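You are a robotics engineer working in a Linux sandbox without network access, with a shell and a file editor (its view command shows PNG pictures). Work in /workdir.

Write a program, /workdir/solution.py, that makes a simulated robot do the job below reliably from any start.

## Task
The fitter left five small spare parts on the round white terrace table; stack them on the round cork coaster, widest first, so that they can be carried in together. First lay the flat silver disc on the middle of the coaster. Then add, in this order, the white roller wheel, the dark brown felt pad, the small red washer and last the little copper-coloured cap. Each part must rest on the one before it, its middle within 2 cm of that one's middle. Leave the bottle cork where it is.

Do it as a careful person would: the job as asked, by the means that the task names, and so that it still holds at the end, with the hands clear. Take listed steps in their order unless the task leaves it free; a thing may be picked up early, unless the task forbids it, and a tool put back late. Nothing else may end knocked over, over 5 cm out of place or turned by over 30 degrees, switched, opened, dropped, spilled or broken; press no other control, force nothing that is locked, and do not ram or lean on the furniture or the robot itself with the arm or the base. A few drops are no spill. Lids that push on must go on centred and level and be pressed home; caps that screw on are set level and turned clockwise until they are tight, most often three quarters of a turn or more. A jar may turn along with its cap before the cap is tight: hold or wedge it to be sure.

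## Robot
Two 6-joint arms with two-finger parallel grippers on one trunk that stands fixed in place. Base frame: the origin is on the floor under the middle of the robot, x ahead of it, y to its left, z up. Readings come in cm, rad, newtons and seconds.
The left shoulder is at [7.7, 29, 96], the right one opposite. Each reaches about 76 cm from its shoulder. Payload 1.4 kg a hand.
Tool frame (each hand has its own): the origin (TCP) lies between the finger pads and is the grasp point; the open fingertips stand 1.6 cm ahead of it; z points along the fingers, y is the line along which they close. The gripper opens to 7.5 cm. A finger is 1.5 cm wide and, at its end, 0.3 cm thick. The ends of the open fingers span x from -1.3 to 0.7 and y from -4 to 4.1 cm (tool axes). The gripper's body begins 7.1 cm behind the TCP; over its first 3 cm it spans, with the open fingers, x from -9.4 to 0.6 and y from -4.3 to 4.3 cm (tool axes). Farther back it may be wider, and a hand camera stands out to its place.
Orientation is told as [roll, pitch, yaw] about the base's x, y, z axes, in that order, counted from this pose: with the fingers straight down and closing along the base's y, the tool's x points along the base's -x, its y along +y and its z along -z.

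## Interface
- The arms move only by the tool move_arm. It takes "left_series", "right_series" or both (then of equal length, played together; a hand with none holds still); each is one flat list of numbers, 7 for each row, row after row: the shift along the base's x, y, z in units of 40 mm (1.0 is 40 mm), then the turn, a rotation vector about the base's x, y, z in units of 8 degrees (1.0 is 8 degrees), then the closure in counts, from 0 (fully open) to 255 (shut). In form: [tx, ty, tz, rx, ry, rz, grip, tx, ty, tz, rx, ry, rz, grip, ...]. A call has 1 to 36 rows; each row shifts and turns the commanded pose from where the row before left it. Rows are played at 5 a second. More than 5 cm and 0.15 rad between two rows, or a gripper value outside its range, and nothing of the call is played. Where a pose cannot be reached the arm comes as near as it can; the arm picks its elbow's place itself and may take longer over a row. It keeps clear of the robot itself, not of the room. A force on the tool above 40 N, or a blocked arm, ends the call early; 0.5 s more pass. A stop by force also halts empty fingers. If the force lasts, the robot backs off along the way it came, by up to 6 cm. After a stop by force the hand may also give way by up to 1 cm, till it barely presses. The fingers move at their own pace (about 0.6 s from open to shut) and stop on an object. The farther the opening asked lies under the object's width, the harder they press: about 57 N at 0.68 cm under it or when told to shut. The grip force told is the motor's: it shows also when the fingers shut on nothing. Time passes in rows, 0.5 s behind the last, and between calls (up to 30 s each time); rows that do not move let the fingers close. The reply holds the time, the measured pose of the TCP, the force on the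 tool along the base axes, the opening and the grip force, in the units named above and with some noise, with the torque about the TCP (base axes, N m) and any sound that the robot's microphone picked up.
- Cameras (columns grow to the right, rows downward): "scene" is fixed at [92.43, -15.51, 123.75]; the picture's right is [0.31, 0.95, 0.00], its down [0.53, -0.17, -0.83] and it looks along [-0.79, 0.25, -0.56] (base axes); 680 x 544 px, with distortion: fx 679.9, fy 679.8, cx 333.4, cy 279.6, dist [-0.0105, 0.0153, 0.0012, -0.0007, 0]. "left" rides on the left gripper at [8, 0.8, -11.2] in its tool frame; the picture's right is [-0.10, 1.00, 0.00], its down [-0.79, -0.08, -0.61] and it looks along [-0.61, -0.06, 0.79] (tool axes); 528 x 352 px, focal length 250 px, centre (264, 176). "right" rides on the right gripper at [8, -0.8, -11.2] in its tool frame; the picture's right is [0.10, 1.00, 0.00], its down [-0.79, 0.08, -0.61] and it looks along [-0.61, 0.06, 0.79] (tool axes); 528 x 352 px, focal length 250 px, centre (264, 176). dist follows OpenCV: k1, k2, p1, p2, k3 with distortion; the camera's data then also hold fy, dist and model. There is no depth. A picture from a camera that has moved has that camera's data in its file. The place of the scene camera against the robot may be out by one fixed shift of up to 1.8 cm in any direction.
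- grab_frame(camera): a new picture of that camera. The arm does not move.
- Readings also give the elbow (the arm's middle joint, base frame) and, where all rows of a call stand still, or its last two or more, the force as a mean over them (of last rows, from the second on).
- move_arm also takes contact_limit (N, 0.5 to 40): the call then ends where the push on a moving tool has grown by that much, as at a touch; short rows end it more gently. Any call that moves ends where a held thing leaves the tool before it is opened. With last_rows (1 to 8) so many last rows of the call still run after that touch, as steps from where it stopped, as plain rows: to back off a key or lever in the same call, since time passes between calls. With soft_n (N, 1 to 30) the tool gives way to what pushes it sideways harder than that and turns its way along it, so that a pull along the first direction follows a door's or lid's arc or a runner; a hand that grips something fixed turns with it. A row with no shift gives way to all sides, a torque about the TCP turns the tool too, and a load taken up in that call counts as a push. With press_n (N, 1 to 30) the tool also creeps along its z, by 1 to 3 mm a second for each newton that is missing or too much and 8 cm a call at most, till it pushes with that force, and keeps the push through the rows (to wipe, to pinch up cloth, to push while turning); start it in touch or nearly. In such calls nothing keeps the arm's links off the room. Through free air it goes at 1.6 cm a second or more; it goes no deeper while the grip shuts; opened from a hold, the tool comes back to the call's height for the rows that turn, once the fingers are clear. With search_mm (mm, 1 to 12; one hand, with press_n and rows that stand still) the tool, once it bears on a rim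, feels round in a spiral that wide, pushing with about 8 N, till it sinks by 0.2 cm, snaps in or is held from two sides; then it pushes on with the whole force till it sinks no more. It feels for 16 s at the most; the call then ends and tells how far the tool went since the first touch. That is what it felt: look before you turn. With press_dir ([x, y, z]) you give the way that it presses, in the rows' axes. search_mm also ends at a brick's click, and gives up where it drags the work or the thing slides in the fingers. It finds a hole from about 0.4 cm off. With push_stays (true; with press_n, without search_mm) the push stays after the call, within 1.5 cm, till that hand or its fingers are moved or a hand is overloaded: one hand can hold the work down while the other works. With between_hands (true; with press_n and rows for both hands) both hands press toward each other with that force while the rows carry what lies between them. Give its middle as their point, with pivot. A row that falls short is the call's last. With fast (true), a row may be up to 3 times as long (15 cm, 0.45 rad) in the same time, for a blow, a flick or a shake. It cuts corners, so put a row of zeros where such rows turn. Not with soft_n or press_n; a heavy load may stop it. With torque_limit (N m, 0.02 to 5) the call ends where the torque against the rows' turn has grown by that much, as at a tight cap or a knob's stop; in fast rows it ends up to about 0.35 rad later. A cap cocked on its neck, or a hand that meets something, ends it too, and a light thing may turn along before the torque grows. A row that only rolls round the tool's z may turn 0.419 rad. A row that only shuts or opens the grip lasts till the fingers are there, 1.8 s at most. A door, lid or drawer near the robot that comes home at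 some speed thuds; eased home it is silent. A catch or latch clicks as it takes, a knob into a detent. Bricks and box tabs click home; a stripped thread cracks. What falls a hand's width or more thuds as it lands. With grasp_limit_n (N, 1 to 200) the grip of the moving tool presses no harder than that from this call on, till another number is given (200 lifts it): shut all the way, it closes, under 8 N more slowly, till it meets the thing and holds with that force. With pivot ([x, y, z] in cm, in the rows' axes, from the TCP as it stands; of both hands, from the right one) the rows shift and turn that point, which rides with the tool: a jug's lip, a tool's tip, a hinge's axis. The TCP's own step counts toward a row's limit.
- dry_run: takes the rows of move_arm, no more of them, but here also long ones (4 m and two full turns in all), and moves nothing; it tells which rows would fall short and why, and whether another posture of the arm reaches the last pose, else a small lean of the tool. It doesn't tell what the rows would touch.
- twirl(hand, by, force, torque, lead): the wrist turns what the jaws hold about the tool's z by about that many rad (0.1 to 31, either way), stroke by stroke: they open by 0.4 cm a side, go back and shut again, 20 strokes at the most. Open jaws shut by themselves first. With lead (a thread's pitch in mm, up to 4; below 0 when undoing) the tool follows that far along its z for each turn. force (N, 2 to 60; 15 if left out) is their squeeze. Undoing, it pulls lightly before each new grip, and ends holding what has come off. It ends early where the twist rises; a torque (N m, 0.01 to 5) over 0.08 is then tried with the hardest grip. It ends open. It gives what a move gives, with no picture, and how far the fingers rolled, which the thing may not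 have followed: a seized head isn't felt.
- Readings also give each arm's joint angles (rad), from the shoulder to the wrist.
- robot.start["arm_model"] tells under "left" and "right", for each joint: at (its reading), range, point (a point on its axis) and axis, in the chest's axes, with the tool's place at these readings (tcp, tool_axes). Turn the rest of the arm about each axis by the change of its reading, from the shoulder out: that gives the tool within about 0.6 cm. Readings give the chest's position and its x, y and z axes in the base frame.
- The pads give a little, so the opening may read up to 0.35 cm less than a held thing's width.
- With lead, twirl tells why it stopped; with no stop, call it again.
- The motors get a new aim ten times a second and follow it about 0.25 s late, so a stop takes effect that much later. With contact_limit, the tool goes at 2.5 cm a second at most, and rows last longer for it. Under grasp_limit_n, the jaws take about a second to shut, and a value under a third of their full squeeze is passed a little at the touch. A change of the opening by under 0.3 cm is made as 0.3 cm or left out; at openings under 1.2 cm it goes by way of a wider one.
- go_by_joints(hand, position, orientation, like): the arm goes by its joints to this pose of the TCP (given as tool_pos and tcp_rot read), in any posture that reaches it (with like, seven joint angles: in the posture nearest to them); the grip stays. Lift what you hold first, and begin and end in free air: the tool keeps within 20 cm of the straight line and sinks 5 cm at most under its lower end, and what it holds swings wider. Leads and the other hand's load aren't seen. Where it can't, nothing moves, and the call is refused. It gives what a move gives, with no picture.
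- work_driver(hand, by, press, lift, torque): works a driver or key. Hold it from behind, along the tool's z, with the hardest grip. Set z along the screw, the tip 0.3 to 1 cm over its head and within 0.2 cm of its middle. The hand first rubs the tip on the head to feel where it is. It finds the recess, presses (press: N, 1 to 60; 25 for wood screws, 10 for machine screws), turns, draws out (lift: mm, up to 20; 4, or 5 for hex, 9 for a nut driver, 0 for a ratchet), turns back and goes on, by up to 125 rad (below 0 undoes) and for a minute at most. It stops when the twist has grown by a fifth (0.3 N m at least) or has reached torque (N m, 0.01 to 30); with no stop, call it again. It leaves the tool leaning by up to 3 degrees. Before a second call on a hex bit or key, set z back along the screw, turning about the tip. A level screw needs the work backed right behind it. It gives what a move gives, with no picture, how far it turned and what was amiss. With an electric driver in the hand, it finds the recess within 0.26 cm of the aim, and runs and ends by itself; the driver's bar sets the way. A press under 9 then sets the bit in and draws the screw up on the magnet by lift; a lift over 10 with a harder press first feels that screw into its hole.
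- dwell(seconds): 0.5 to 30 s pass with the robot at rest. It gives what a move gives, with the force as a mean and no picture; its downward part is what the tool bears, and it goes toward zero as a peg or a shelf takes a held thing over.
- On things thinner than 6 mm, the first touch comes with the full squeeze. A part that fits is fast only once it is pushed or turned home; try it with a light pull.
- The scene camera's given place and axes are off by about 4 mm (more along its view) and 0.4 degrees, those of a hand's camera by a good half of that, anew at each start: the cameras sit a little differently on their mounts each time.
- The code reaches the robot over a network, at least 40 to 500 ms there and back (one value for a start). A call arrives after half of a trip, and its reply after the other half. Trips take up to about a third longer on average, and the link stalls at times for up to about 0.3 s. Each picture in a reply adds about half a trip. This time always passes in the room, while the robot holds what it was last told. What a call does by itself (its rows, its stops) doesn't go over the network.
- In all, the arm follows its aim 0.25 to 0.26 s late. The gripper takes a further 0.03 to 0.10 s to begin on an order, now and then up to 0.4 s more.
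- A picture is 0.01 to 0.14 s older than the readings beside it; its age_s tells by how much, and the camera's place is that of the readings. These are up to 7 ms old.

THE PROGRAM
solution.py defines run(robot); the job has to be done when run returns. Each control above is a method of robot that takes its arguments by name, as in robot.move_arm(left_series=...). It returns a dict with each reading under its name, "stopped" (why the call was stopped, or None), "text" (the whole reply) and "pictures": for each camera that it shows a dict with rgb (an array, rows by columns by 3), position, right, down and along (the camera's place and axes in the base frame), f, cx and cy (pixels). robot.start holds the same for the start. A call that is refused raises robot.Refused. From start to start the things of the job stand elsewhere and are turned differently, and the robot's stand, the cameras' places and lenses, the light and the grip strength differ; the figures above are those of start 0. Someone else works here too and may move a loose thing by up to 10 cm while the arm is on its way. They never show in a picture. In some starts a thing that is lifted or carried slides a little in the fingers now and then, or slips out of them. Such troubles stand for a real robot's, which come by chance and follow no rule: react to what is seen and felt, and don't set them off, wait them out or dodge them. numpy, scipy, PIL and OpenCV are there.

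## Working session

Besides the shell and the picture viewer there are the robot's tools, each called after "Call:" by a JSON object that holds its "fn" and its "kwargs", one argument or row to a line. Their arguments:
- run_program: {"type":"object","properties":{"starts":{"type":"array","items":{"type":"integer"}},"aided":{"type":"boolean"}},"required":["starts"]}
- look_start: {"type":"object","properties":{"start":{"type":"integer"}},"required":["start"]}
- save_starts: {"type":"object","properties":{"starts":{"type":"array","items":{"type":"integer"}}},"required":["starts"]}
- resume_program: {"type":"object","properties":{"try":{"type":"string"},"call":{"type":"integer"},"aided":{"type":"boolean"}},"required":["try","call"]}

Start 0 reads:
time: 0.0
left_tool_pos: [30.45, 13.54, 101.33]
left_tcp_rot: [-0.007, 0.003, -0.002]
left_ft_force: [0.2, 0.4, 0.1]
left_wrist_torque: [0.01, 0.0, -0.01]
left_gripper_width: 7.5
left_gripper_force: 0.0
left_joint angles: [0.515, 0.239, 0.0, 1.426, 1.475, 1.564, 0.513]
left_elbow: [13.21, 25.9, 121.7]
right_tool_pos: [32.06, -8.79, 93.81]
right_tcp_rot: [0.007, 0.002, 0.003]
right_ft_force: [-0.3, -0.3, -0.2]
right_wrist_torque: [0.02, -0.02, -0.03]
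right_gripper_width: 7.5
right_gripper_force: 0.1
right_joint angles: [0.606, 0.387, 0.0, 1.527, 1.225, 1.566, 0.602]
right_elbow: [15.8, -23.18, 120.43]
chest position: [0.0, 0.0, 95.99]
chest axes: [[1.0, 0.0, 0.0], [0.0, 1.0, 0.0], [0.0, 0.0, 1.0]]
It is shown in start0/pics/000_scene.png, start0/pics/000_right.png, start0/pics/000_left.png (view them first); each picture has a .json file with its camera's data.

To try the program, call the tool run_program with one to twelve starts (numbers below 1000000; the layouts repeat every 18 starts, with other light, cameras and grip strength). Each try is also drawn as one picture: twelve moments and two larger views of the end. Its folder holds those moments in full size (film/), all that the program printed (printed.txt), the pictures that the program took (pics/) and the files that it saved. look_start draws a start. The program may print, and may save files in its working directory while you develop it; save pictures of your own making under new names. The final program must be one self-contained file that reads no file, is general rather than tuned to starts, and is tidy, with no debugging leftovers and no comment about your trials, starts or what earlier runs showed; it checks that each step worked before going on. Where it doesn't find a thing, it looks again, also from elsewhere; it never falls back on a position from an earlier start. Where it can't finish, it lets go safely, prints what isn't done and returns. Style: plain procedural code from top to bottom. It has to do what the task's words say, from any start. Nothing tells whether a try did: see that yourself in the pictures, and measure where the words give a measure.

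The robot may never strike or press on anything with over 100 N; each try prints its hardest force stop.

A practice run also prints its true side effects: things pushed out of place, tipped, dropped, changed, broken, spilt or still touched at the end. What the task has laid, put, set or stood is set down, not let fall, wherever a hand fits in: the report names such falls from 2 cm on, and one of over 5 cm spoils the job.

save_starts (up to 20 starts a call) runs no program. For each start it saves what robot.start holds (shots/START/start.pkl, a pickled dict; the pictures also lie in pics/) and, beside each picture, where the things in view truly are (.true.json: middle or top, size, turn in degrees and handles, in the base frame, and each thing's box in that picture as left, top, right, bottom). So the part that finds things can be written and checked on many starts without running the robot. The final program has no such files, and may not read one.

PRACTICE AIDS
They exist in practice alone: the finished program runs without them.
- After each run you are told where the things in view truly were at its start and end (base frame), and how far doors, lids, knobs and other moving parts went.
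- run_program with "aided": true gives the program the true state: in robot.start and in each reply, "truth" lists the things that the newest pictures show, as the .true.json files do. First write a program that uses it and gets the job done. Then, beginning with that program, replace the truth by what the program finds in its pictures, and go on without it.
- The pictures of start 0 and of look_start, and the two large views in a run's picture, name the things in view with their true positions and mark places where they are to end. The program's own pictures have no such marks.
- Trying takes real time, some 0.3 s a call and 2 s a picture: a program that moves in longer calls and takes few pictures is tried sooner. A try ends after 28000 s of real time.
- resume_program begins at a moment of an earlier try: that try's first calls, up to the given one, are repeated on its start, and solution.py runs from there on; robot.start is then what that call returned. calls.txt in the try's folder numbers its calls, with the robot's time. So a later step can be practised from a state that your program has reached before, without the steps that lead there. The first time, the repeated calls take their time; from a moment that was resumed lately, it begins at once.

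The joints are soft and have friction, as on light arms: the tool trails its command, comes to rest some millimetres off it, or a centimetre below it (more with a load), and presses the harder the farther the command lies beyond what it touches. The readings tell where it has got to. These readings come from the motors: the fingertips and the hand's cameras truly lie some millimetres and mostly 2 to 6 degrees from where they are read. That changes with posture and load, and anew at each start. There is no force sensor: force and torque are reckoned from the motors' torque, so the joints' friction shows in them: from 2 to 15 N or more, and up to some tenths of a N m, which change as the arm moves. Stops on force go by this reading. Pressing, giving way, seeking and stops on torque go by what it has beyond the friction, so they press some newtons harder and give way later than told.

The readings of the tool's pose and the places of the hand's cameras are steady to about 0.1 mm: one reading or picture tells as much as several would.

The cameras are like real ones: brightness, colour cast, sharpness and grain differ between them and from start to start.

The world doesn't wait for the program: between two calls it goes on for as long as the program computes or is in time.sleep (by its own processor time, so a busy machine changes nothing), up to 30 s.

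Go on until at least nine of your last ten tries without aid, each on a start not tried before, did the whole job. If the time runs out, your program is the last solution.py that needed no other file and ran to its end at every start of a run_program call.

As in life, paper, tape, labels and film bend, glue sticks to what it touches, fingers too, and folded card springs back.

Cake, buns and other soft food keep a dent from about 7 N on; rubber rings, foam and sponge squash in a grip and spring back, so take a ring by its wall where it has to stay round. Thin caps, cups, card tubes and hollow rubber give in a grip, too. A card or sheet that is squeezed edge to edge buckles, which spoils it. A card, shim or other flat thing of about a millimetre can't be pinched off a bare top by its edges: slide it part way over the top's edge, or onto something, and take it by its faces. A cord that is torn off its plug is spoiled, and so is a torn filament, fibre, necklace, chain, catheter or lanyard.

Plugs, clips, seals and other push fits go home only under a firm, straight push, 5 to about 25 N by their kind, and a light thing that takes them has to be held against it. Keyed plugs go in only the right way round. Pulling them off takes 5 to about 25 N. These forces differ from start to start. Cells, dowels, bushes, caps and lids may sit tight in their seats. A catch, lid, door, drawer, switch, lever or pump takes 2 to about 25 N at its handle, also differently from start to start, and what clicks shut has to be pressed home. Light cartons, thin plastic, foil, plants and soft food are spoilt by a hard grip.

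```bash
cd /workdir; ls -laR . | head -50; cat start0/pics/*.json; nproc; python3 -V; pip list 2>/dev/null
```

```text
.:
total 16
drwxr-xr-x  4 agent agent 4096 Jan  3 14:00 .
drwxr-xr-x 22 root  root  4096 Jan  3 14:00 ..
drwxr-xr-x  2 agent agent 4096 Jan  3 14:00 pics
drwxr-xr-x  3 agent agent 4096 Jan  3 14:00 start0

./pics:
total 8
drwxr-xr-x 2 agent agent 4096 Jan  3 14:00 .
drwxr-xr-x 4 agent agent 4096 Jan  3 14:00 ..

./start0:
total 12
drwxr-xr-x 3 agent agent 4096 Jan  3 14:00 .
drwxr-xr-x 4 agent agent 4096 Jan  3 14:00 ..
drwxr-xr-x 2 agent agent 4096 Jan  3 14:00 pics

./start0/pics:
total 1016
drwxr-xr-x 2 agent agent   4096 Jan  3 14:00 .
drwxr-xr-x 3 agent agent   4096 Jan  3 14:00 ..
-rw-r--r-- 1 agent agent    197 Jan  1  1970 000_left.json
-rw-r--r-- 1 agent agent 254419 Jan  1  1970 000_left.png
-rw-r--r-- 1 agent agent    196 Jan  1  1970 000_right.json
-rw-r--r-- 1 agent agent 281156 Jan  1  1970 000_right.png
-rw-r--r-- 1 agent agent    271 Jan  1  1970 000_scene.json
-rw-r--r-- 1 agent agent 478858 Jan  1  1970 000_scene.png
{"position": [22.52, 14.36, 112.54], "right": [0.0985, 0.9951, -0.008], "down": [0.7885, -0.0731, 0.6108], "along": [0.6071, -0.0665, -0.7918], "f": 250.4, "cx": 264.0, "cy": 176.0, "age_s": 0.054}{"position": [24.09, -9.67, 105.04], "right": [-0.1008, 0.9949, 0.0058], "down": [0.7877, 0.0762, 0.6115], "along": [0.6079, 0.0662, -0.7913], "f": 250.4, "cx": 264.0, "cy": 176.0, "age_s": 0.048}{"position": [92.43, -15.51, 123.75], "right": [0.306, 0.952, 0.0], "down": [0.5311, -0.1707, -0.83], "along": [-0.7902, 0.2539, -0.5578], "f": 679.9, "cx": 333.4, "cy": 279.6, "fy": 679.8, "dist": [-0.0105, 0.0153, 0.0012, -0.0007, 0], "model": "radial", "age_s": 0.035}2
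Python 3.13.15
```

View /workdir/start0/pics/000_scene.png

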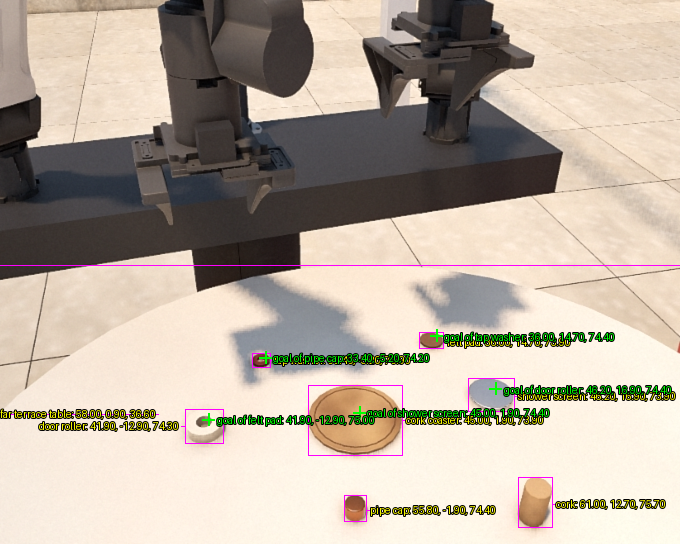

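View /workdir/start0/pics/000_right.png

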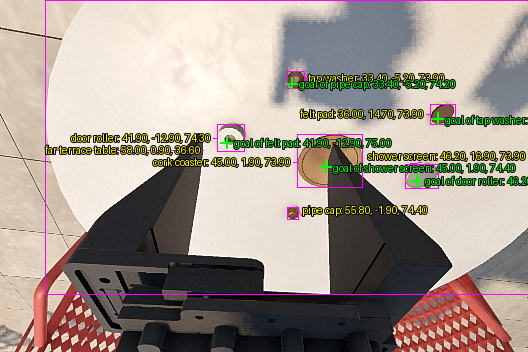

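View /workdir/start0/pics/000_left.png

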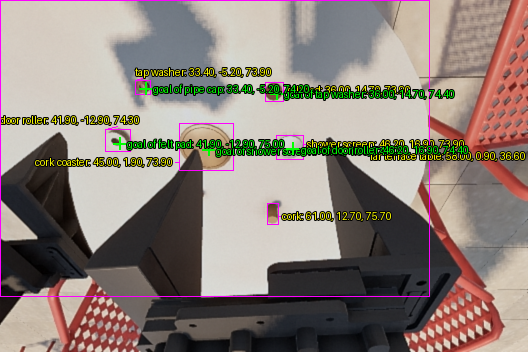

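Call:
{"fn": "save_starts", "kwargs": {
  "starts": [0,1,2,3,4,5,6,7,8,9,10,11,12,13,14,15,16,17]
}}

```text
shots/0: start.pkl, pics/000_scene.true.json, pics/000_right.true.json, pics/000_left.true.json
shots/1: start.pkl, pics/000_scene.true.json, pics/000_right.true.json, pics/000_left.true.json
shots/2: start.pkl, pics/000_scene.true.json, pics/000_right.true.json, pics/000_left.true.json
shots/3: start.pkl, pics/000_scene.true.json, pics/000_right.true.json, pics/000_left.true.json
shots/4: start.pkl, pics/000_scene.true.json, pics/000_right.true.json, pics/000_left.true.json
shots/5: start.pkl, pics/000_scene.true.json, pics/000_right.true.json, pics/000_left.true.json
shots/6: start.pkl, pics/000_scene.true.json, pics/000_right.true.json, pics/000_left.true.json
shots/7: start.pkl, pics/000_scene.true.json, pics/000_right.true.json, pics/000_left.true.json
shots/8: start.pkl, pics/000_scene.true.json, pics/000_right.true.json, pics/000_left.true.json
shots/9: start.pkl, pics/000_scene.true.json, pics/000_right.true.json, pics/000_left.true.json
shots/10: start.pkl, pics/000_scene.true.json, pics/000_right.true.json, pics/000_left.true.json
shots/11: start.pkl, pics/000_scene.true.json, pics/000_right.true.json, pics/000_left.true.json
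shots/12: start.pkl, pics/000_scene.true.json, pics/000_right.true.json, pics/000_left.true.json
shots/13: start.pkl, pics/000_scene.true.json, pics/000_right.true.json, pics/000_left.true.json
shots/14: start.pkl, pics/000_scene.true.json, pics/000_right.true.json, pics/000_left.true.json
shots/15: start.pkl, pics/000_scene.true.json, pics/000_right.true.json, pics/000_left.true.json
shots/16: start.pkl, pics/000_scene.true.json, pics/000_right.true.json, pics/000_left.true.json
shots/17: start.pkl, pics/000_scene.true.json, pics/000_right.true.json, pics/000_left.true.json
```

```bash
cd /workdir; ls -R shots/0; cat shots/0/pics/000_scene.true.json; echo; python3 -c "
import pickle
s=pickle.load(open('shots/0/start.pkl','rb'))
for k,v in s.items():
    if k=='pictures':
        for c,p in v.items(): print(c,{a:(b if a!='rgb' else b.shape) for a,b in p.items()})
    else: print(k,v)
"; python3 -c "import cv2,scipy,numpy;print(cv2.__version__,scipy.__version__,numpy.__version__)"; python3 -c "import torch"; python3 -c "import sklearn"; python3 -c "import matplotlib"; which gcc g++ cc; free -g
```

```text
shots/0:
pics
start.pkl

shots/0/pics:
000_left.json
000_left.png
000_left.true.json
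000_right.json
000_right.png
000_right.true.json
000_scene.json
000_scene.png
000_scene.true.json
{"time_s": 0.0, "things": [{"name": "shower screen", "centre": [46.2, 16.9, 73.9], "size": [4.8, 4.8, 0.4], "yaw": 175.0, "tilt": 0, "foot_top_z": [73.7, 74.1], "box": [468, 378, 514, 411]}, {"name": "cork coaster", "centre": [45.0, 1.9, 73.9], "size": [9.6, 9.6, 0.4], "yaw": 175.0, "tilt": 0, "foot_top_z": [73.7, 74.1], "box": [308, 385, 402, 455]}, {"name": "door roller", "centre": [41.9, -12.9, 74.3], "size": [3.6, 3.6, 1.2], "yaw": 175.0, "tilt": 0, "foot_top_z": [73.7, 74.9], "box": [185, 409, 223, 443]}, {"name": "felt pad", "centre": [36.0, 14.7, 73.9], "size": [2.8, 2.8, 0.4], "yaw": 175.0, "tilt": 0, "foot_top_z": [73.7, 74.1], "box": [419, 332, 443, 348]}, {"name": "tap washer", "centre": [33.4, -5.2, 73.9], "size": [2.0, 2.0, 0.4], "yaw": 175.0, "tilt": 0, "foot_top_z": [73.7, 74.1], "box": [252, 353, 270, 367]}, {"name": "pipe cap", "centre": [55.8, -1.9, 74.4], "size": [1.9, 1.9, 1.4], "yaw": 175.0, "tilt": 0, "foot_top_z": [73.7, 75.1], "box": [344, 495, 366, 521]}, {"name": "far terrace table", "centre": [58.0, 0.9, 36.6], "size": [84.0, 84.0, 74.2], "yaw": 175.0, "tilt": 0, "foot_top_z": [-0.5, 73.7], "box": [-18, 265, 684, 561]}, {"name": "cork", "centre": [61.0, 12.7, 75.7], "size": [2.3, 2.3, 4.0], "yaw": 175.0, "tilt": 0, "foot_top_z": [73.7, 77.7], "box": [518, 477, 552, 527]}]}
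stopped None
text time: 0.0
left_tool_pos: [30.45, 13.54, 101.33]
left_tcp_rot: [-0.007, 0.003, -0.002]
left_ft_force: [0.2, 0.4, 0.1]
left_wrist_torque: [0.01, 0.0, -0.01]
left_gripper_width: 7.5
left_gripper_force: 0.0
left_joint angles: [0.515, 0.239, 0.0, 1.426, 1.475, 1.564, 0.513]
left_elbow: [13.21, 25.9, 121.7]
right_tool_pos: [32.06, -8.79, 93.81]
right_tcp_rot: [0.007, 0.002, 0.003]
right_ft_force: [-0.3, -0.3, -0.2]
right_wrist_torque: [0.02, -0.02, -0.03]
right_gripper_width: 7.5
right_gripper_force: 0.1
right_joint angles: [0.606, 0.387, 0.0, 1.527, 1.225, 1.566, 0.602]
right_elbow: [15.8, -23.18, 120.43]
chest position: [0.0, 0.0, 95.99]
chest axes: [[1.0, 0.0, 0.0], [0.0, 1.0, 0.0], [0.0, 0.0, 1.0]]
time 0.0
left_tool_pos [30.45, 13.54, 101.33]
left_tcp_rot [-0.007, 0.003, -0.002]
left_ft_force [0.2, 0.4, 0.1]
left_wrist_torque [0.01, 0.0, -0.01]
left_gripper_width 7.5
left_gripper_force 0.0
left_joint angles [0.515, 0.239, 0.0, 1.426, 1.475, 1.564, 0.513]
left_elbow [13.21, 25.9, 121.7]
right_tool_pos [32.06, -8.79, 93.81]
right_tcp_rot [0.007, 0.002, 0.003]
right_ft_force [-0.3, -0.3, -0.2]
right_wrist_torque [0.02, -0.02, -0.03]
right_gripper_width 7.5
right_gripper_force 0.1
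right_joint angles [0.606, 0.387, 0.0, 1.527, 1.225, 1.566, 0.602]
right_elbow [15.8, -23.18, 120.43]
chest position [0.0, 0.0, 95.99]
chest axes [[1.0, 0.0, 0.0], [0.0, 1.0, 0.0], [0.0, 0.0, 1.0]]
scene {'position': array([ 92.43, -15.51, 123.75]), 'right': array([0.306, 0.952, 0.   ]), 'down': array([ 0.5311, -0.1707, -0.83  ]), 'along': array([-0.7902,  0.2539, -0.5578]), 'f': 679.9, 'cx': 333.4, 'cy': 279.6, 'fy': 679.8, 'dist': array([-0.0105,  0.0153,  0.0012, -0.0007,  0.    ]), 'model': 'radial', 'age_s': 0.035, 'rgb': (544, 680, 3)}
right {'position': array([ 24.09,  -9.67, 105.04]), 'right': array([-0.1008,  0.9949,  0.0058]), 'down': array([0.7877, 0.0762, 0.6115]), 'along': array([ 0.6079,  0.0662, -0.7913]), 'f': 250.4, 'cx': 264.0, 'cy': 176.0, 'age_s': 0.048, 'rgb': (352, 528, 3)}
left {'position': array([ 22.52,  14.36, 112.54]), 'right': array([ 0.0985,  0.9951, -0.008 ]), 'down': array([ 0.7885, -0.0731,  0.6108]), 'along': array([ 0.6071, -0.0665, -0.7918]), 'f': 250.4, 'cx': 264.0, 'cy': 176.0, 'age_s': 0.054, 'rgb': (352, 528, 3)}
arm_model {'left': {'at': [0.5147, 0.23841, 0.0, 1.42628, 1.4755, 1.56312, 0.51365], 'range': [[-2.58309, 3.01942], [-1.53589, 2.05949], [0.0, 0.0], [0.03491, 3.05433], [-1.53589, 1.53589], [0.03491, 3.10669], [-2.05949, 2.05949]], 'point': [[6.0, 30.0, -4.09], [7.74, 29.01, 0.0], [7.74, 29.01, 0.0], [13.17, 25.94, 25.65], [34.89, 13.66, 29.33], [38.34, 11.71, 21.93], [34.89, 13.63, 18.4]], 'axis': [[0.0, 0.0, -1.0], [0.4922, 0.8705, 0.0], [0.0, 0.0, 0.0], [0.4922, 0.8705, 0.0], [0.4922, 0.8705, 0.0], [0.8705, -0.4922, 0.0013], [0.0027, 0.0073, 1.0]], 'slides': [False, False, False, False, False, False, False], 'tcp': [30.46, 13.54, 5.31], 'tool_axes': [[-1.0, 0.0011, 0.0027], [0.001, 1.0, -0.0073], [-0.0027, -0.0073, -1.0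]]}, 'right': {'at': [0.60563, 0.38746, 0.0, 1.52681, 1.22487, 1.56504, 0.60249], 'range': [[-2.58309, 3.01942], [-1.53589, 2.05949], [0.0, 0.0], [0.03491, 3.05433], [-1.53589, 1.53589], [0.03491, 3.10669], [-2.05949, 2.05949]], 'point': [[6.0, -30.0, -4.09], [7.64, -28.86, 0.0], [7.64, -28.86, 0.0], [15.84, -23.18, 24.44], [36.47, -8.9, 21.84], [39.73, -6.64, 14.45], [36.48, -8.87, 10.91]], 'axis': [[0.0, 0.0, 1.0], [-0.5693, 0.8221, 0.0], [0.0, 0.0, 0.0], [-0.5693, 0.8221, 0.0], [-0.5693, 0.8221, 0.0], [-0.8221, -0.5693, -0.0024], [-0.0013, 0.0061, -1.0]], 'slides': [False, False, False, False, False, False, False], 'tcp': [32.07, -8.8, -2.18], 'tool_axes': [[-1.0, -0.0032, 0.0013], [-0.0032, 1.0, 0.0061], [-0.0013, 0.0061, -1.0]]}}
4.12.0 1.16.1 2.3.5
               total        used        free      shared  buff/cache   available
Mem:               3           0           3           0           0           3
Swap:              0           0           0Traceback (most recent call last):
  File "<string>", line 1, in <module>
    import torch
ModuleNotFoundError: No module named 'torch'
Traceback (most recent call last):
  File "<string>", line 1, in <module>
    import sklearn
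ModuleNotFoundError: No module named 'sklearn'
Traceback (most recent call last):
  File "<string>", line 1, in <module>
    import matplotlib
ModuleNotFoundError: No module named 'matplotlib'
which: no gcc in (/usr/local/sbin:/usr/local/bin:/usr/sbin:/usr/bin:/sbin:/bin)
which: no g++ in (/usr/local/sbin:/usr/local/bin:/usr/sbin:/usr/bin:/sbin:/bin)
which: no cc in (/usr/local/sbin:/usr/local/bin:/usr/sbin:/usr/bin:/sbin:/bin)
```

```bash
cd /workdir; python3 -c "
import pickle,json,numpy as np,cv2
ims=[]
for i in range(18):
    s=pickle.load(open(f'shots/{i}/start.pkl','rb'))
    t={}
    for c in ['scene','left','right']:
        for th in json.load(open(f'shots/{i}/pics/000_{c}.true.json'))['things']: t[th['name']]=th
    print(i, s['left_tool_pos'], s['right_tool_pos'], s['pictures']['scene']['position'], s['pictures']['scene']['along'], s['pictures']['scene']['f'],s['pictures']['left']['f'])
    for n,th in sorted(t.items()): print('    ',n,th['centre'],th['size'],th['foot_top_z'],th['yaw'])
    ims.append(s['pictures']['scene']['rgb'][:,:,::-1])
for k in range(3):
    cv2.imwrite(f'pics/m{k}.png',np.vstack([np.hstack(ims[k*6+r*3:k*6+r*3+3]) for r in range(2)]))
"
```

```text
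0 [30.45, 13.54, 101.33] [32.06, -8.79, 93.81] [ 92.43 -15.51 123.75] [-0.7902  0.2539 -0.5578] 679.9 250.4
     cork [61.0, 12.7, 75.7] [2.3, 2.3, 4.0] [73.7, 77.7] 175.0
     cork coaster [45.0, 1.9, 73.9] [9.6, 9.6, 0.4] [73.7, 74.1] 175.0
     door roller [41.9, -12.9, 74.3] [3.6, 3.6, 1.2] [73.7, 74.9] 175.0
     far terrace table [58.0, 0.9, 36.6] [84.0, 84.0, 74.2] [-0.5, 73.7] 175.0
     felt pad [36.0, 14.7, 73.9] [2.8, 2.8, 0.4] [73.7, 74.1] 175.0
     pipe cap [55.8, -1.9, 74.4] [1.9, 1.9, 1.4] [73.7, 75.1] 175.0
     shower screen [46.2, 16.9, 73.9] [4.8, 4.8, 0.4] [73.7, 74.1] 175.0
     tap washer [33.4, -5.2, 73.9] [2.0, 2.0, 0.4] [73.7, 74.1] 175.0
1 [39.58, 40.35, 90.28] [31.03, -35.74, 93.97] [ 50.23  56.19 147.97] [-0.242  -0.7251 -0.6447] 729.2 250.4
     cork [52.3, -3.3, 75.7] [2.3, 2.3, 4.0] [73.7, 77.7] 179.0
     cork coaster [37.0, -15.0, 73.9] [9.6, 9.6, 0.4] [73.7, 74.1] 179.0
     door roller [34.7, -30.0, 74.3] [3.6, 3.6, 1.2] [73.7, 74.9] 179.0
     far terrace table [50.0, -15.3, 36.6] [84.0, 84.0, 74.2] [-0.5, 73.7] 179.0
     felt pad [27.3, -2.8, 73.9] [2.8, 2.8, 0.4] [73.7, 74.1] 179.0
     pipe cap [48.0, -18.2, 74.4] [1.9, 1.9, 1.4] [73.7, 75.1] 179.0
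     shower screen [37.3, 0.0, 73.9] [4.8, 4.8, 0.4] [73.7, 74.1] 179.0
     tap washer [25.9, -22.8, 73.9] [2.0, 2.0, 0.4] [73.7, 74.1] 179.0
2 [35.66, 48.94, 92.86] [34.29, -19.29, 96.52] [ 55.65  68.28 147.14] [-0.2494 -0.7292 -0.6372] 729.2 250.4
     cork [59.9, 4.7, 75.7] [2.3, 2.3, 4.0] [73.7, 77.7] 174.0
     cork coaster [43.8, -5.8, 73.9] [9.6, 9.6, 0.4] [73.7, 74.1] 174.0
     door roller [40.4, -20.6, 74.3] [3.6, 3.6, 1.2] [73.7, 74.9] 174.0
     far terrace table [56.7, -7.1, 36.6] [84.0, 84.0, 74.2] [-0.5, 73.7] 174.0
     felt pad [35.0, 7.1, 73.9] [2.8, 2.8, 0.4] [73.7, 74.1] 174.0
     pipe cap [54.5, -9.9, 74.4] [1.9, 1.9, 1.4] [73.7, 75.1] 174.0
     shower screen [45.2, 9.1, 73.9] [4.8, 4.8, 0.4] [73.7, 74.1] 174.0
     tap washer [32.1, -12.7, 73.9] [2.0, 2.0, 0.4] [73.7, 74.1] 174.0
3 [24.58, 48.38, 100.63] [37.55, -11.73, 90.8] [ 57.83  55.58 153.51] [-0.2911 -0.5756 -0.7642] 729.2 250.4
     cork [58.0, 16.8, 75.7] [2.3, 2.3, 4.0] [73.7, 77.7] -178.0
     cork coaster [43.6, 4.1, 73.9] [9.6, 9.6, 0.4] [73.7, 74.1] -178.0
     door roller [42.2, -10.9, 74.3] [3.6, 3.6, 1.2] [73.7, 74.9] -178.0
     far terrace table [56.5, 4.7, 36.6] [84.0, 84.0, 74.2] [-0.5, 73.7] -178.0
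     felt pad [33.1, 15.7, 73.9] [2.8, 2.8, 0.4] [73.7, 74.1] -178.0
     pipe cap [54.7, 1.6, 74.4] [1.9, 1.9, 1.4] [73.7, 75.1] -178.0
     shower screen [42.9, 19.1, 73.9] [4.8, 4.8, 0.4] [73.7, 74.1] -178.0
     tap washer [32.9, -4.3, 73.9] [2.0, 2.0, 0.4] [73.7, 74.1] -178.0
4 [30.5, 13.3, 97.17] [25.15, -10.35, 101.17] [ 78.3   29.7  131.92] [-0.6459 -0.3859 -0.6588] 729.2 250.4
     cork [55.2, 13.7, 75.7] [2.3, 2.3, 4.0] [73.7, 77.7] -177.0
     cork coaster [40.8, 1.0, 73.9] [9.6, 9.6, 0.4] [73.7, 74.1] -177.0
     door roller [39.5, -14.1, 74.3] [3.6, 3.6, 1.2] [73.7, 74.9] -177.0
     far terrace table [53.8, 1.6, 36.6] [84.0, 84.0, 74.2] [-0.5, 73.7] -177.0
     felt pad [30.2, 12.5, 73.9] [2.8, 2.8, 0.4] [73.7, 74.1] -177.0
     pipe cap [51.9, -1.5, 74.4] [1.9, 1.9, 1.4] [73.7, 75.1] -177.0
     shower screen [40.1, 16.0, 73.9] [4.8, 4.8, 0.4] [73.7, 74.1] -177.0
     tap washer [30.2, -7.5, 73.9] [2.0, 2.0, 0.4] [73.7, 74.1] -177.0
5 [37.29, 13.03, 93.41] [29.37, -15.76, 97.43] [113.69  29.03 155.73] [-0.7077 -0.2723 -0.6519] 729.2 250.4
     cork [62.4, 11.9, 75.7] [2.3, 2.3, 4.0] [73.7, 77.7] -179.0
     cork coaster [47.7, -0.4, 73.9] [9.6, 9.6, 0.4] [73.7, 74.1] -179.0
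     door roller [46.0, -15.4, 74.3] [3.6, 3.6, 1.2] [73.7, 74.9] -179.0
     far terrace table [60.7, -0.1, 36.6] [84.0, 84.0, 74.2] [-0.5, 73.7] -179.0
     felt pad [37.4, 11.4, 73.9] [2.8, 2.8, 0.4] [73.7, 74.1] -179.0
     pipe cap [58.8, -3.1, 74.4] [1.9, 1.9, 1.4] [73.7, 75.1] -179.0
     shower screen [47.3, 14.6, 73.9] [4.8, 4.8, 0.4] [73.7, 74.1] -179.0
     tap washer [36.9, -8.7, 73.9] [2.0, 2.0, 0.4] [73.7, 74.1] -179.0
6 [22.04, 49.95, 101.88] [31.78, -9.12, 93.64] [ 83.75 -17.99 134.69] [-0.6891  0.3184 -0.651 ] 697.8 250.4
     cork [57.1, 20.5, 75.7] [2.3, 2.3, 4.0] [73.7, 77.7] 180.0
     cork coaster [42.1, 8.5, 73.9] [9.6, 9.6, 0.4] [73.7, 74.1] 180.0
     door roller [40.1, -6.5, 74.3] [3.6, 3.6, 1.2] [73.7, 74.9] 180.0
     far terrace table [55.1, 8.5, 36.6] [84.0, 84.0, 74.2] [-0.5, 73.7] 180.0
     felt pad [32.1, 20.6, 73.9] [2.8, 2.8, 0.4] [73.7, 74.1] 180.0
     pipe cap [53.1, 5.5, 74.4] [1.9, 1.9, 1.4] [73.7, 75.1] 180.0
     shower screen [42.1, 23.5, 73.9] [4.8, 4.8, 0.4] [73.7, 74.1] 180.0
     tap washer [31.1, 0.6, 73.9] [2.0, 2.0, 0.4] [73.7, 74.1] 180.0
7 [32.53, 7.12, 94.3] [29.78, -14.95, 97.77] [ 96.23 -16.15 124.49] [-0.8158  0.1707 -0.5526] 689.8 250.4
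     cork [60.0, 8.1, 75.7] [2.3, 2.3, 4.0] [73.7, 77.7] -177.0
     cork coaster [45.7, -4.6, 73.9] [9.6, 9.6, 0.4] [73.7, 74.1] -177.0
     door roller [44.4, -19.7, 74.3] [3.6, 3.6, 1.2] [73.7, 74.9] -177.0
     far terrace table [58.6, -3.9, 36.6] [84.0, 84.0, 74.2] [-0.5, 73.7] -177.0
     felt pad [35.0, 6.8, 73.9] [2.8, 2.8, 0.4] [73.7, 74.1] -177.0
     pipe cap [56.8, -7.0, 74.4] [1.9, 1.9, 1.4] [73.7, 75.1] -177.0
     shower screen [44.9, 10.4, 73.9] [4.8, 4.8, 0.4] [73.7, 74.1] -177.0
     tap washer [35.1, -13.2, 73.9] [2.0, 2.0, 0.4] [73.7, 74.1] -177.0
8 [30.87, 13.09, 97.92] [35.54, -17.07, 94.3] [ 93.13 -15.   129.1 ] [-0.7786  0.1622 -0.6062] 666.2 250.4
     cork [59.2, 9.2, 75.7] [2.3, 2.3, 4.0] [73.7, 77.7] -175.0
     cork coaster [45.2, -4.0, 73.9] [9.6, 9.6, 0.4] [73.7, 74.1] -175.0
     door roller [44.4, -19.1, 74.3] [3.6, 3.6, 1.2] [73.7, 74.9] -175.0
     far terrace table [58.1, -2.9, 36.6] [84.0, 84.0, 74.2] [-0.5, 73.7] -175.0
     felt pad [34.2, 7.2, 73.9] [2.8, 2.8, 0.4] [73.7, 74.1] -175.0
     pipe cap [56.4, -6.1, 74.4] [1.9, 1.9, 1.4] [73.7, 75.1] -175.0
     shower screen [44.0, 11.0, 73.9] [4.8, 4.8, 0.4] [73.7, 74.1] -175.0
     tap washer [34.9, -12.8, 73.9] [2.0, 2.0, 0.4] [73.7, 74.1] -175.0
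9 [32.4, 7.64, 94.43] [33.54, -20.56, 98.77] [ 72.79 -25.21 145.14] [-0.5359  0.3164 -0.7827] 623.2 250.4
     cork [57.6, 6.8, 75.7] [2.3, 2.3, 4.0] [73.7, 77.7] -178.0
     cork coaster [43.0, -5.7, 73.9] [9.6, 9.6, 0.4] [73.7, 74.1] -178.0
     door roller [41.4, -20.7, 74.3] [3.6, 3.6, 1.2] [73.7, 74.9] -178.0
     far terrace table [56.0, -5.3, 36.6] [84.0, 84.0, 74.2] [-0.5, 73.7] -178.0
     felt pad [32.6, 6.0, 73.9] [2.8, 2.8, 0.4] [73.7, 74.1] -178.0
     pipe cap [54.0, -8.4, 74.4] [1.9, 1.9, 1.4] [73.7, 75.1] -178.0
     shower screen [42.5, 9.3, 73.9] [4.8, 4.8, 0.4] [73.7, 74.1] -178.0
     tap washer [32.2, -14.0, 73.9] [2.0, 2.0, 0.4] [73.7, 74.1] -178.0
10 [31.79, 53.65, 95.36] [36.78, -14.38, 93.24] [ 92.11  48.   142.95] [-0.6002 -0.4919 -0.6307] 729.2 250.4
     cork [63.3, 12.3, 75.7] [2.3, 2.3, 4.0] [73.7, 77.7] 175.0
     cork coaster [47.4, 1.6, 73.9] [9.6, 9.6, 0.4] [73.7, 74.1] 175.0
     door roller [44.1, -13.2, 74.3] [3.6, 3.6, 1.2] [73.7, 74.9] 175.0
     far terrace table [60.3, 0.5, 36.6] [84.0, 84.0, 74.2] [-0.5, 73.7] 175.0
     felt pad [38.4, 14.4, 73.9] [2.8, 2.8, 0.4] [73.7, 74.1] 175.0
     pipe cap [58.1, -2.3, 74.4] [1.9, 1.9, 1.4] [73.7, 75.1] 175.0
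     shower screen [48.6, 16.5, 73.9] [4.8, 4.8, 0.4] [73.7, 74.1] 175.0
     tap washer [35.7, -5.5, 73.9] [2.0, 2.0, 0.4] [73.7, 74.1] 175.0
11 [26.61, 45.93, 99.13] [31.1, -11.75, 99.02] [104.63  14.66 132.06] [-0.8039 -0.0457 -0.5931] 630.5 250.4
     cork coaster [49.7, -1.4, 73.9] [9.6, 9.6, 0.4] [73.7, 74.1] 177.0
     door roller [46.9, -16.3, 74.3] [3.6, 3.6, 1.2] [73.7, 74.9] 177.0
     felt pad [40.4, 11.2, 73.9] [2.8, 2.8, 0.4] [73.7, 74.1] 177.0
     pipe cap [60.5, -5.0, 74.4] [1.9, 1.9, 1.4] [73.7, 75.1] 177.0
     shower screen [50.6, 13.6, 73.9] [4.8, 4.8, 0.4] [73.7, 74.1] 177.0
     tap washer [38.3, -8.8, 73.9] [2.0, 2.0, 0.4] [73.7, 74.1] 177.0
12 [39.06, 19.67, 93.73] [26.04, -7.91, 100.24] [ 82.84 -23.74 136.08] [-0.6408  0.333  -0.6917] 643.6 250.4
     cork [61.2, 13.8, 75.7] [2.3, 2.3, 4.0] [73.7, 77.7] -176.0
     cork coaster [47.1, 0.7, 73.9] [9.6, 9.6, 0.4] [73.7, 74.1] -176.0
     door roller [46.3, -14.4, 74.3] [3.6, 3.6, 1.2] [73.7, 74.9] -176.0
     far terrace table [60.1, 1.7, 36.6] [84.0, 84.0, 74.2] [-0.5, 73.7] -176.0
     felt pad [36.2, 11.9, 73.9] [2.8, 2.8, 0.4] [73.7, 74.1] -176.0
     pipe cap [58.3, -1.5, 74.4] [1.9, 1.9, 1.4] [73.7, 75.1] -176.0
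     shower screen [46.0, 15.6, 73.9] [4.8, 4.8, 0.4] [73.7, 74.1] -176.0
     tap washer [36.8, -8.1, 73.9] [2.0, 2.0, 0.4] [73.7, 74.1] -176.0
13 [37.83, 35.3, 94.76] [26.73, -5.22, 96.88] [ 69.43  32.78 144.93] [-0.5361 -0.3339 -0.7753] 655.9 250.4
     cork [53.8, 22.3, 75.7] [2.3, 2.3, 4.0] [73.7, 77.7] -179.0
     cork coaster [39.1, 10.0, 73.9] [9.6, 9.6, 0.4] [73.7, 74.1] -179.0
     door roller [37.4, -5.1, 74.3] [3.6, 3.6, 1.2] [73.7, 74.9] -179.0
     far terrace table [52.1, 10.2, 36.6] [84.0, 84.0, 74.2] [-0.5, 73.7] -179.0
     felt pad [28.8, 21.7, 73.9] [2.8, 2.8, 0.4] [73.7, 74.1] -179.0
     pipe cap [50.2, 7.2, 74.4] [1.9, 1.9, 1.4] [73.7, 75.1] -179.0
     shower screen [38.8, 25.0, 73.9] [4.8, 4.8, 0.4] [73.7, 74.1] -179.0
     tap washer [28.3, 1.7, 73.9] [2.0, 2.0, 0.4] [73.7, 74.1] -179.0
14 [31.84, 10.33, 93.46] [35.46, -17.07, 95.07] [ 76.69 -15.34 141.67] [-0.5865  0.2693 -0.7639] 613.9 250.4
     cork [58.3, 11.6, 75.7] [2.3, 2.3, 4.0] [73.7, 77.7] 179.0
     cork coaster [43.2, -0.2, 73.9] [9.6, 9.6, 0.4] [73.7, 74.1] 179.0
     door roller [41.0, -15.2, 74.3] [3.6, 3.6, 1.2] [73.7, 74.9] 179.0
     far terrace table [56.2, -0.3, 36.6] [84.0, 84.0, 74.2] [-0.5, 73.7] 179.0
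     felt pad [33.3, 11.9, 73.9] [2.8, 2.8, 0.4] [73.7, 74.1] 179.0
     pipe cap [54.1, -3.3, 74.4] [1.9, 1.9, 1.4] [73.7, 75.1] 179.0
     shower screen [43.3, 14.8, 73.9] [4.8, 4.8, 0.4] [73.7, 74.1] 179.0
     tap washer [32.1, -8.1, 73.9] [2.0, 2.0, 0.4] [73.7, 74.1] 179.0
15 [28.1, 43.49, 97.55] [29.4, -15.67, 100.63] [ 65.1   70.06 135.85] [-0.2934 -0.7911 -0.5368] 729.2 250.4
     cork coaster [50.6, -6.3, 73.9] [9.6, 9.6, 0.4] [73.7, 74.1] -177.0
     door roller [49.3, -21.4, 74.3] [3.6, 3.6, 1.2] [73.7, 74.9] -177.0
     felt pad [40.1, 5.2, 73.9] [2.8, 2.8, 0.4] [73.7, 74.1] -177.0
     pipe cap [61.7, -8.8, 74.4] [1.9, 1.9, 1.4] [73.7, 75.1] -177.0
     shower screen [49.9, 8.7, 73.9] [4.8, 4.8, 0.4] [73.7, 74.1] -177.0
     tap washer [40.0, -14.8, 73.9] [2.0, 2.0, 0.4] [73.7, 74.1] -177.0
16 [31.19, 34.48, 93.2] [27.13, 1.1, 90.74] [114.47  28.1  147.41] [-0.8023 -0.1267 -0.5833] 729.2 250.4
     cork [51.8, 27.7, 75.7] [2.3, 2.3, 4.0] [73.7, 77.7] -174.0
     cork coaster [38.2, 14.1, 73.9] [9.6, 9.6, 0.4] [73.7, 74.1] -174.0
     door roller [37.9, -1.0, 74.3] [3.6, 3.6, 1.2] [73.7, 74.9] -174.0
     far terrace table [51.2, 15.6, 36.6] [84.0, 84.0, 74.2] [-0.5, 73.7] -174.0
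     felt pad [27.0, 24.9, 73.9] [2.8, 2.8, 0.4] [73.7, 74.1] -174.0
     pipe cap [49.5, 12.4, 74.4] [1.9, 1.9, 1.4] [73.7, 75.1] -174.0
     shower screen [36.6, 29.0, 73.9] [4.8, 4.8, 0.4] [73.7, 74.1] -174.0
     tap washer [28.2, 4.9, 73.9] [2.0, 2.0, 0.4] [73.7, 74.1] -174.0
17 [31.26, 11.49, 97.23] [31.01, -12.52, 99.94] [ 84.95 -40.3  123.33] [-0.6828  0.5148 -0.5184] 729.2 250.4
     cork [59.6, 11.7, 75.7] [2.3, 2.3, 4.0] [73.7, 77.7] -175.0
     cork coaster [45.7, -1.5, 73.9] [9.6, 9.6, 0.4] [73.7, 74.1] -175.0
     door roller [45.0, -16.7, 74.3] [3.6, 3.6, 1.2] [73.7, 74.9] -175.0
     far terrace table [58.7, -0.4, 36.6] [84.0, 84.0, 74.2] [-0.5, 73.7] -175.0
     felt pad [34.7, 9.5, 73.9] [2.8, 2.8, 0.4] [73.7, 74.1] -175.0
     pipe cap [56.9, -3.6, 74.4] [1.9, 1.9, 1.4] [73.7, 75.1] -175.0
     shower screen [44.4, 13.4, 73.9] [4.8, 4.8, 0.4] [73.7, 74.1] -175.0
     tap washer [35.5, -10.5, 73.9] [2.0, 2.0, 0.4] [73.7, 74.1] -175.0
```

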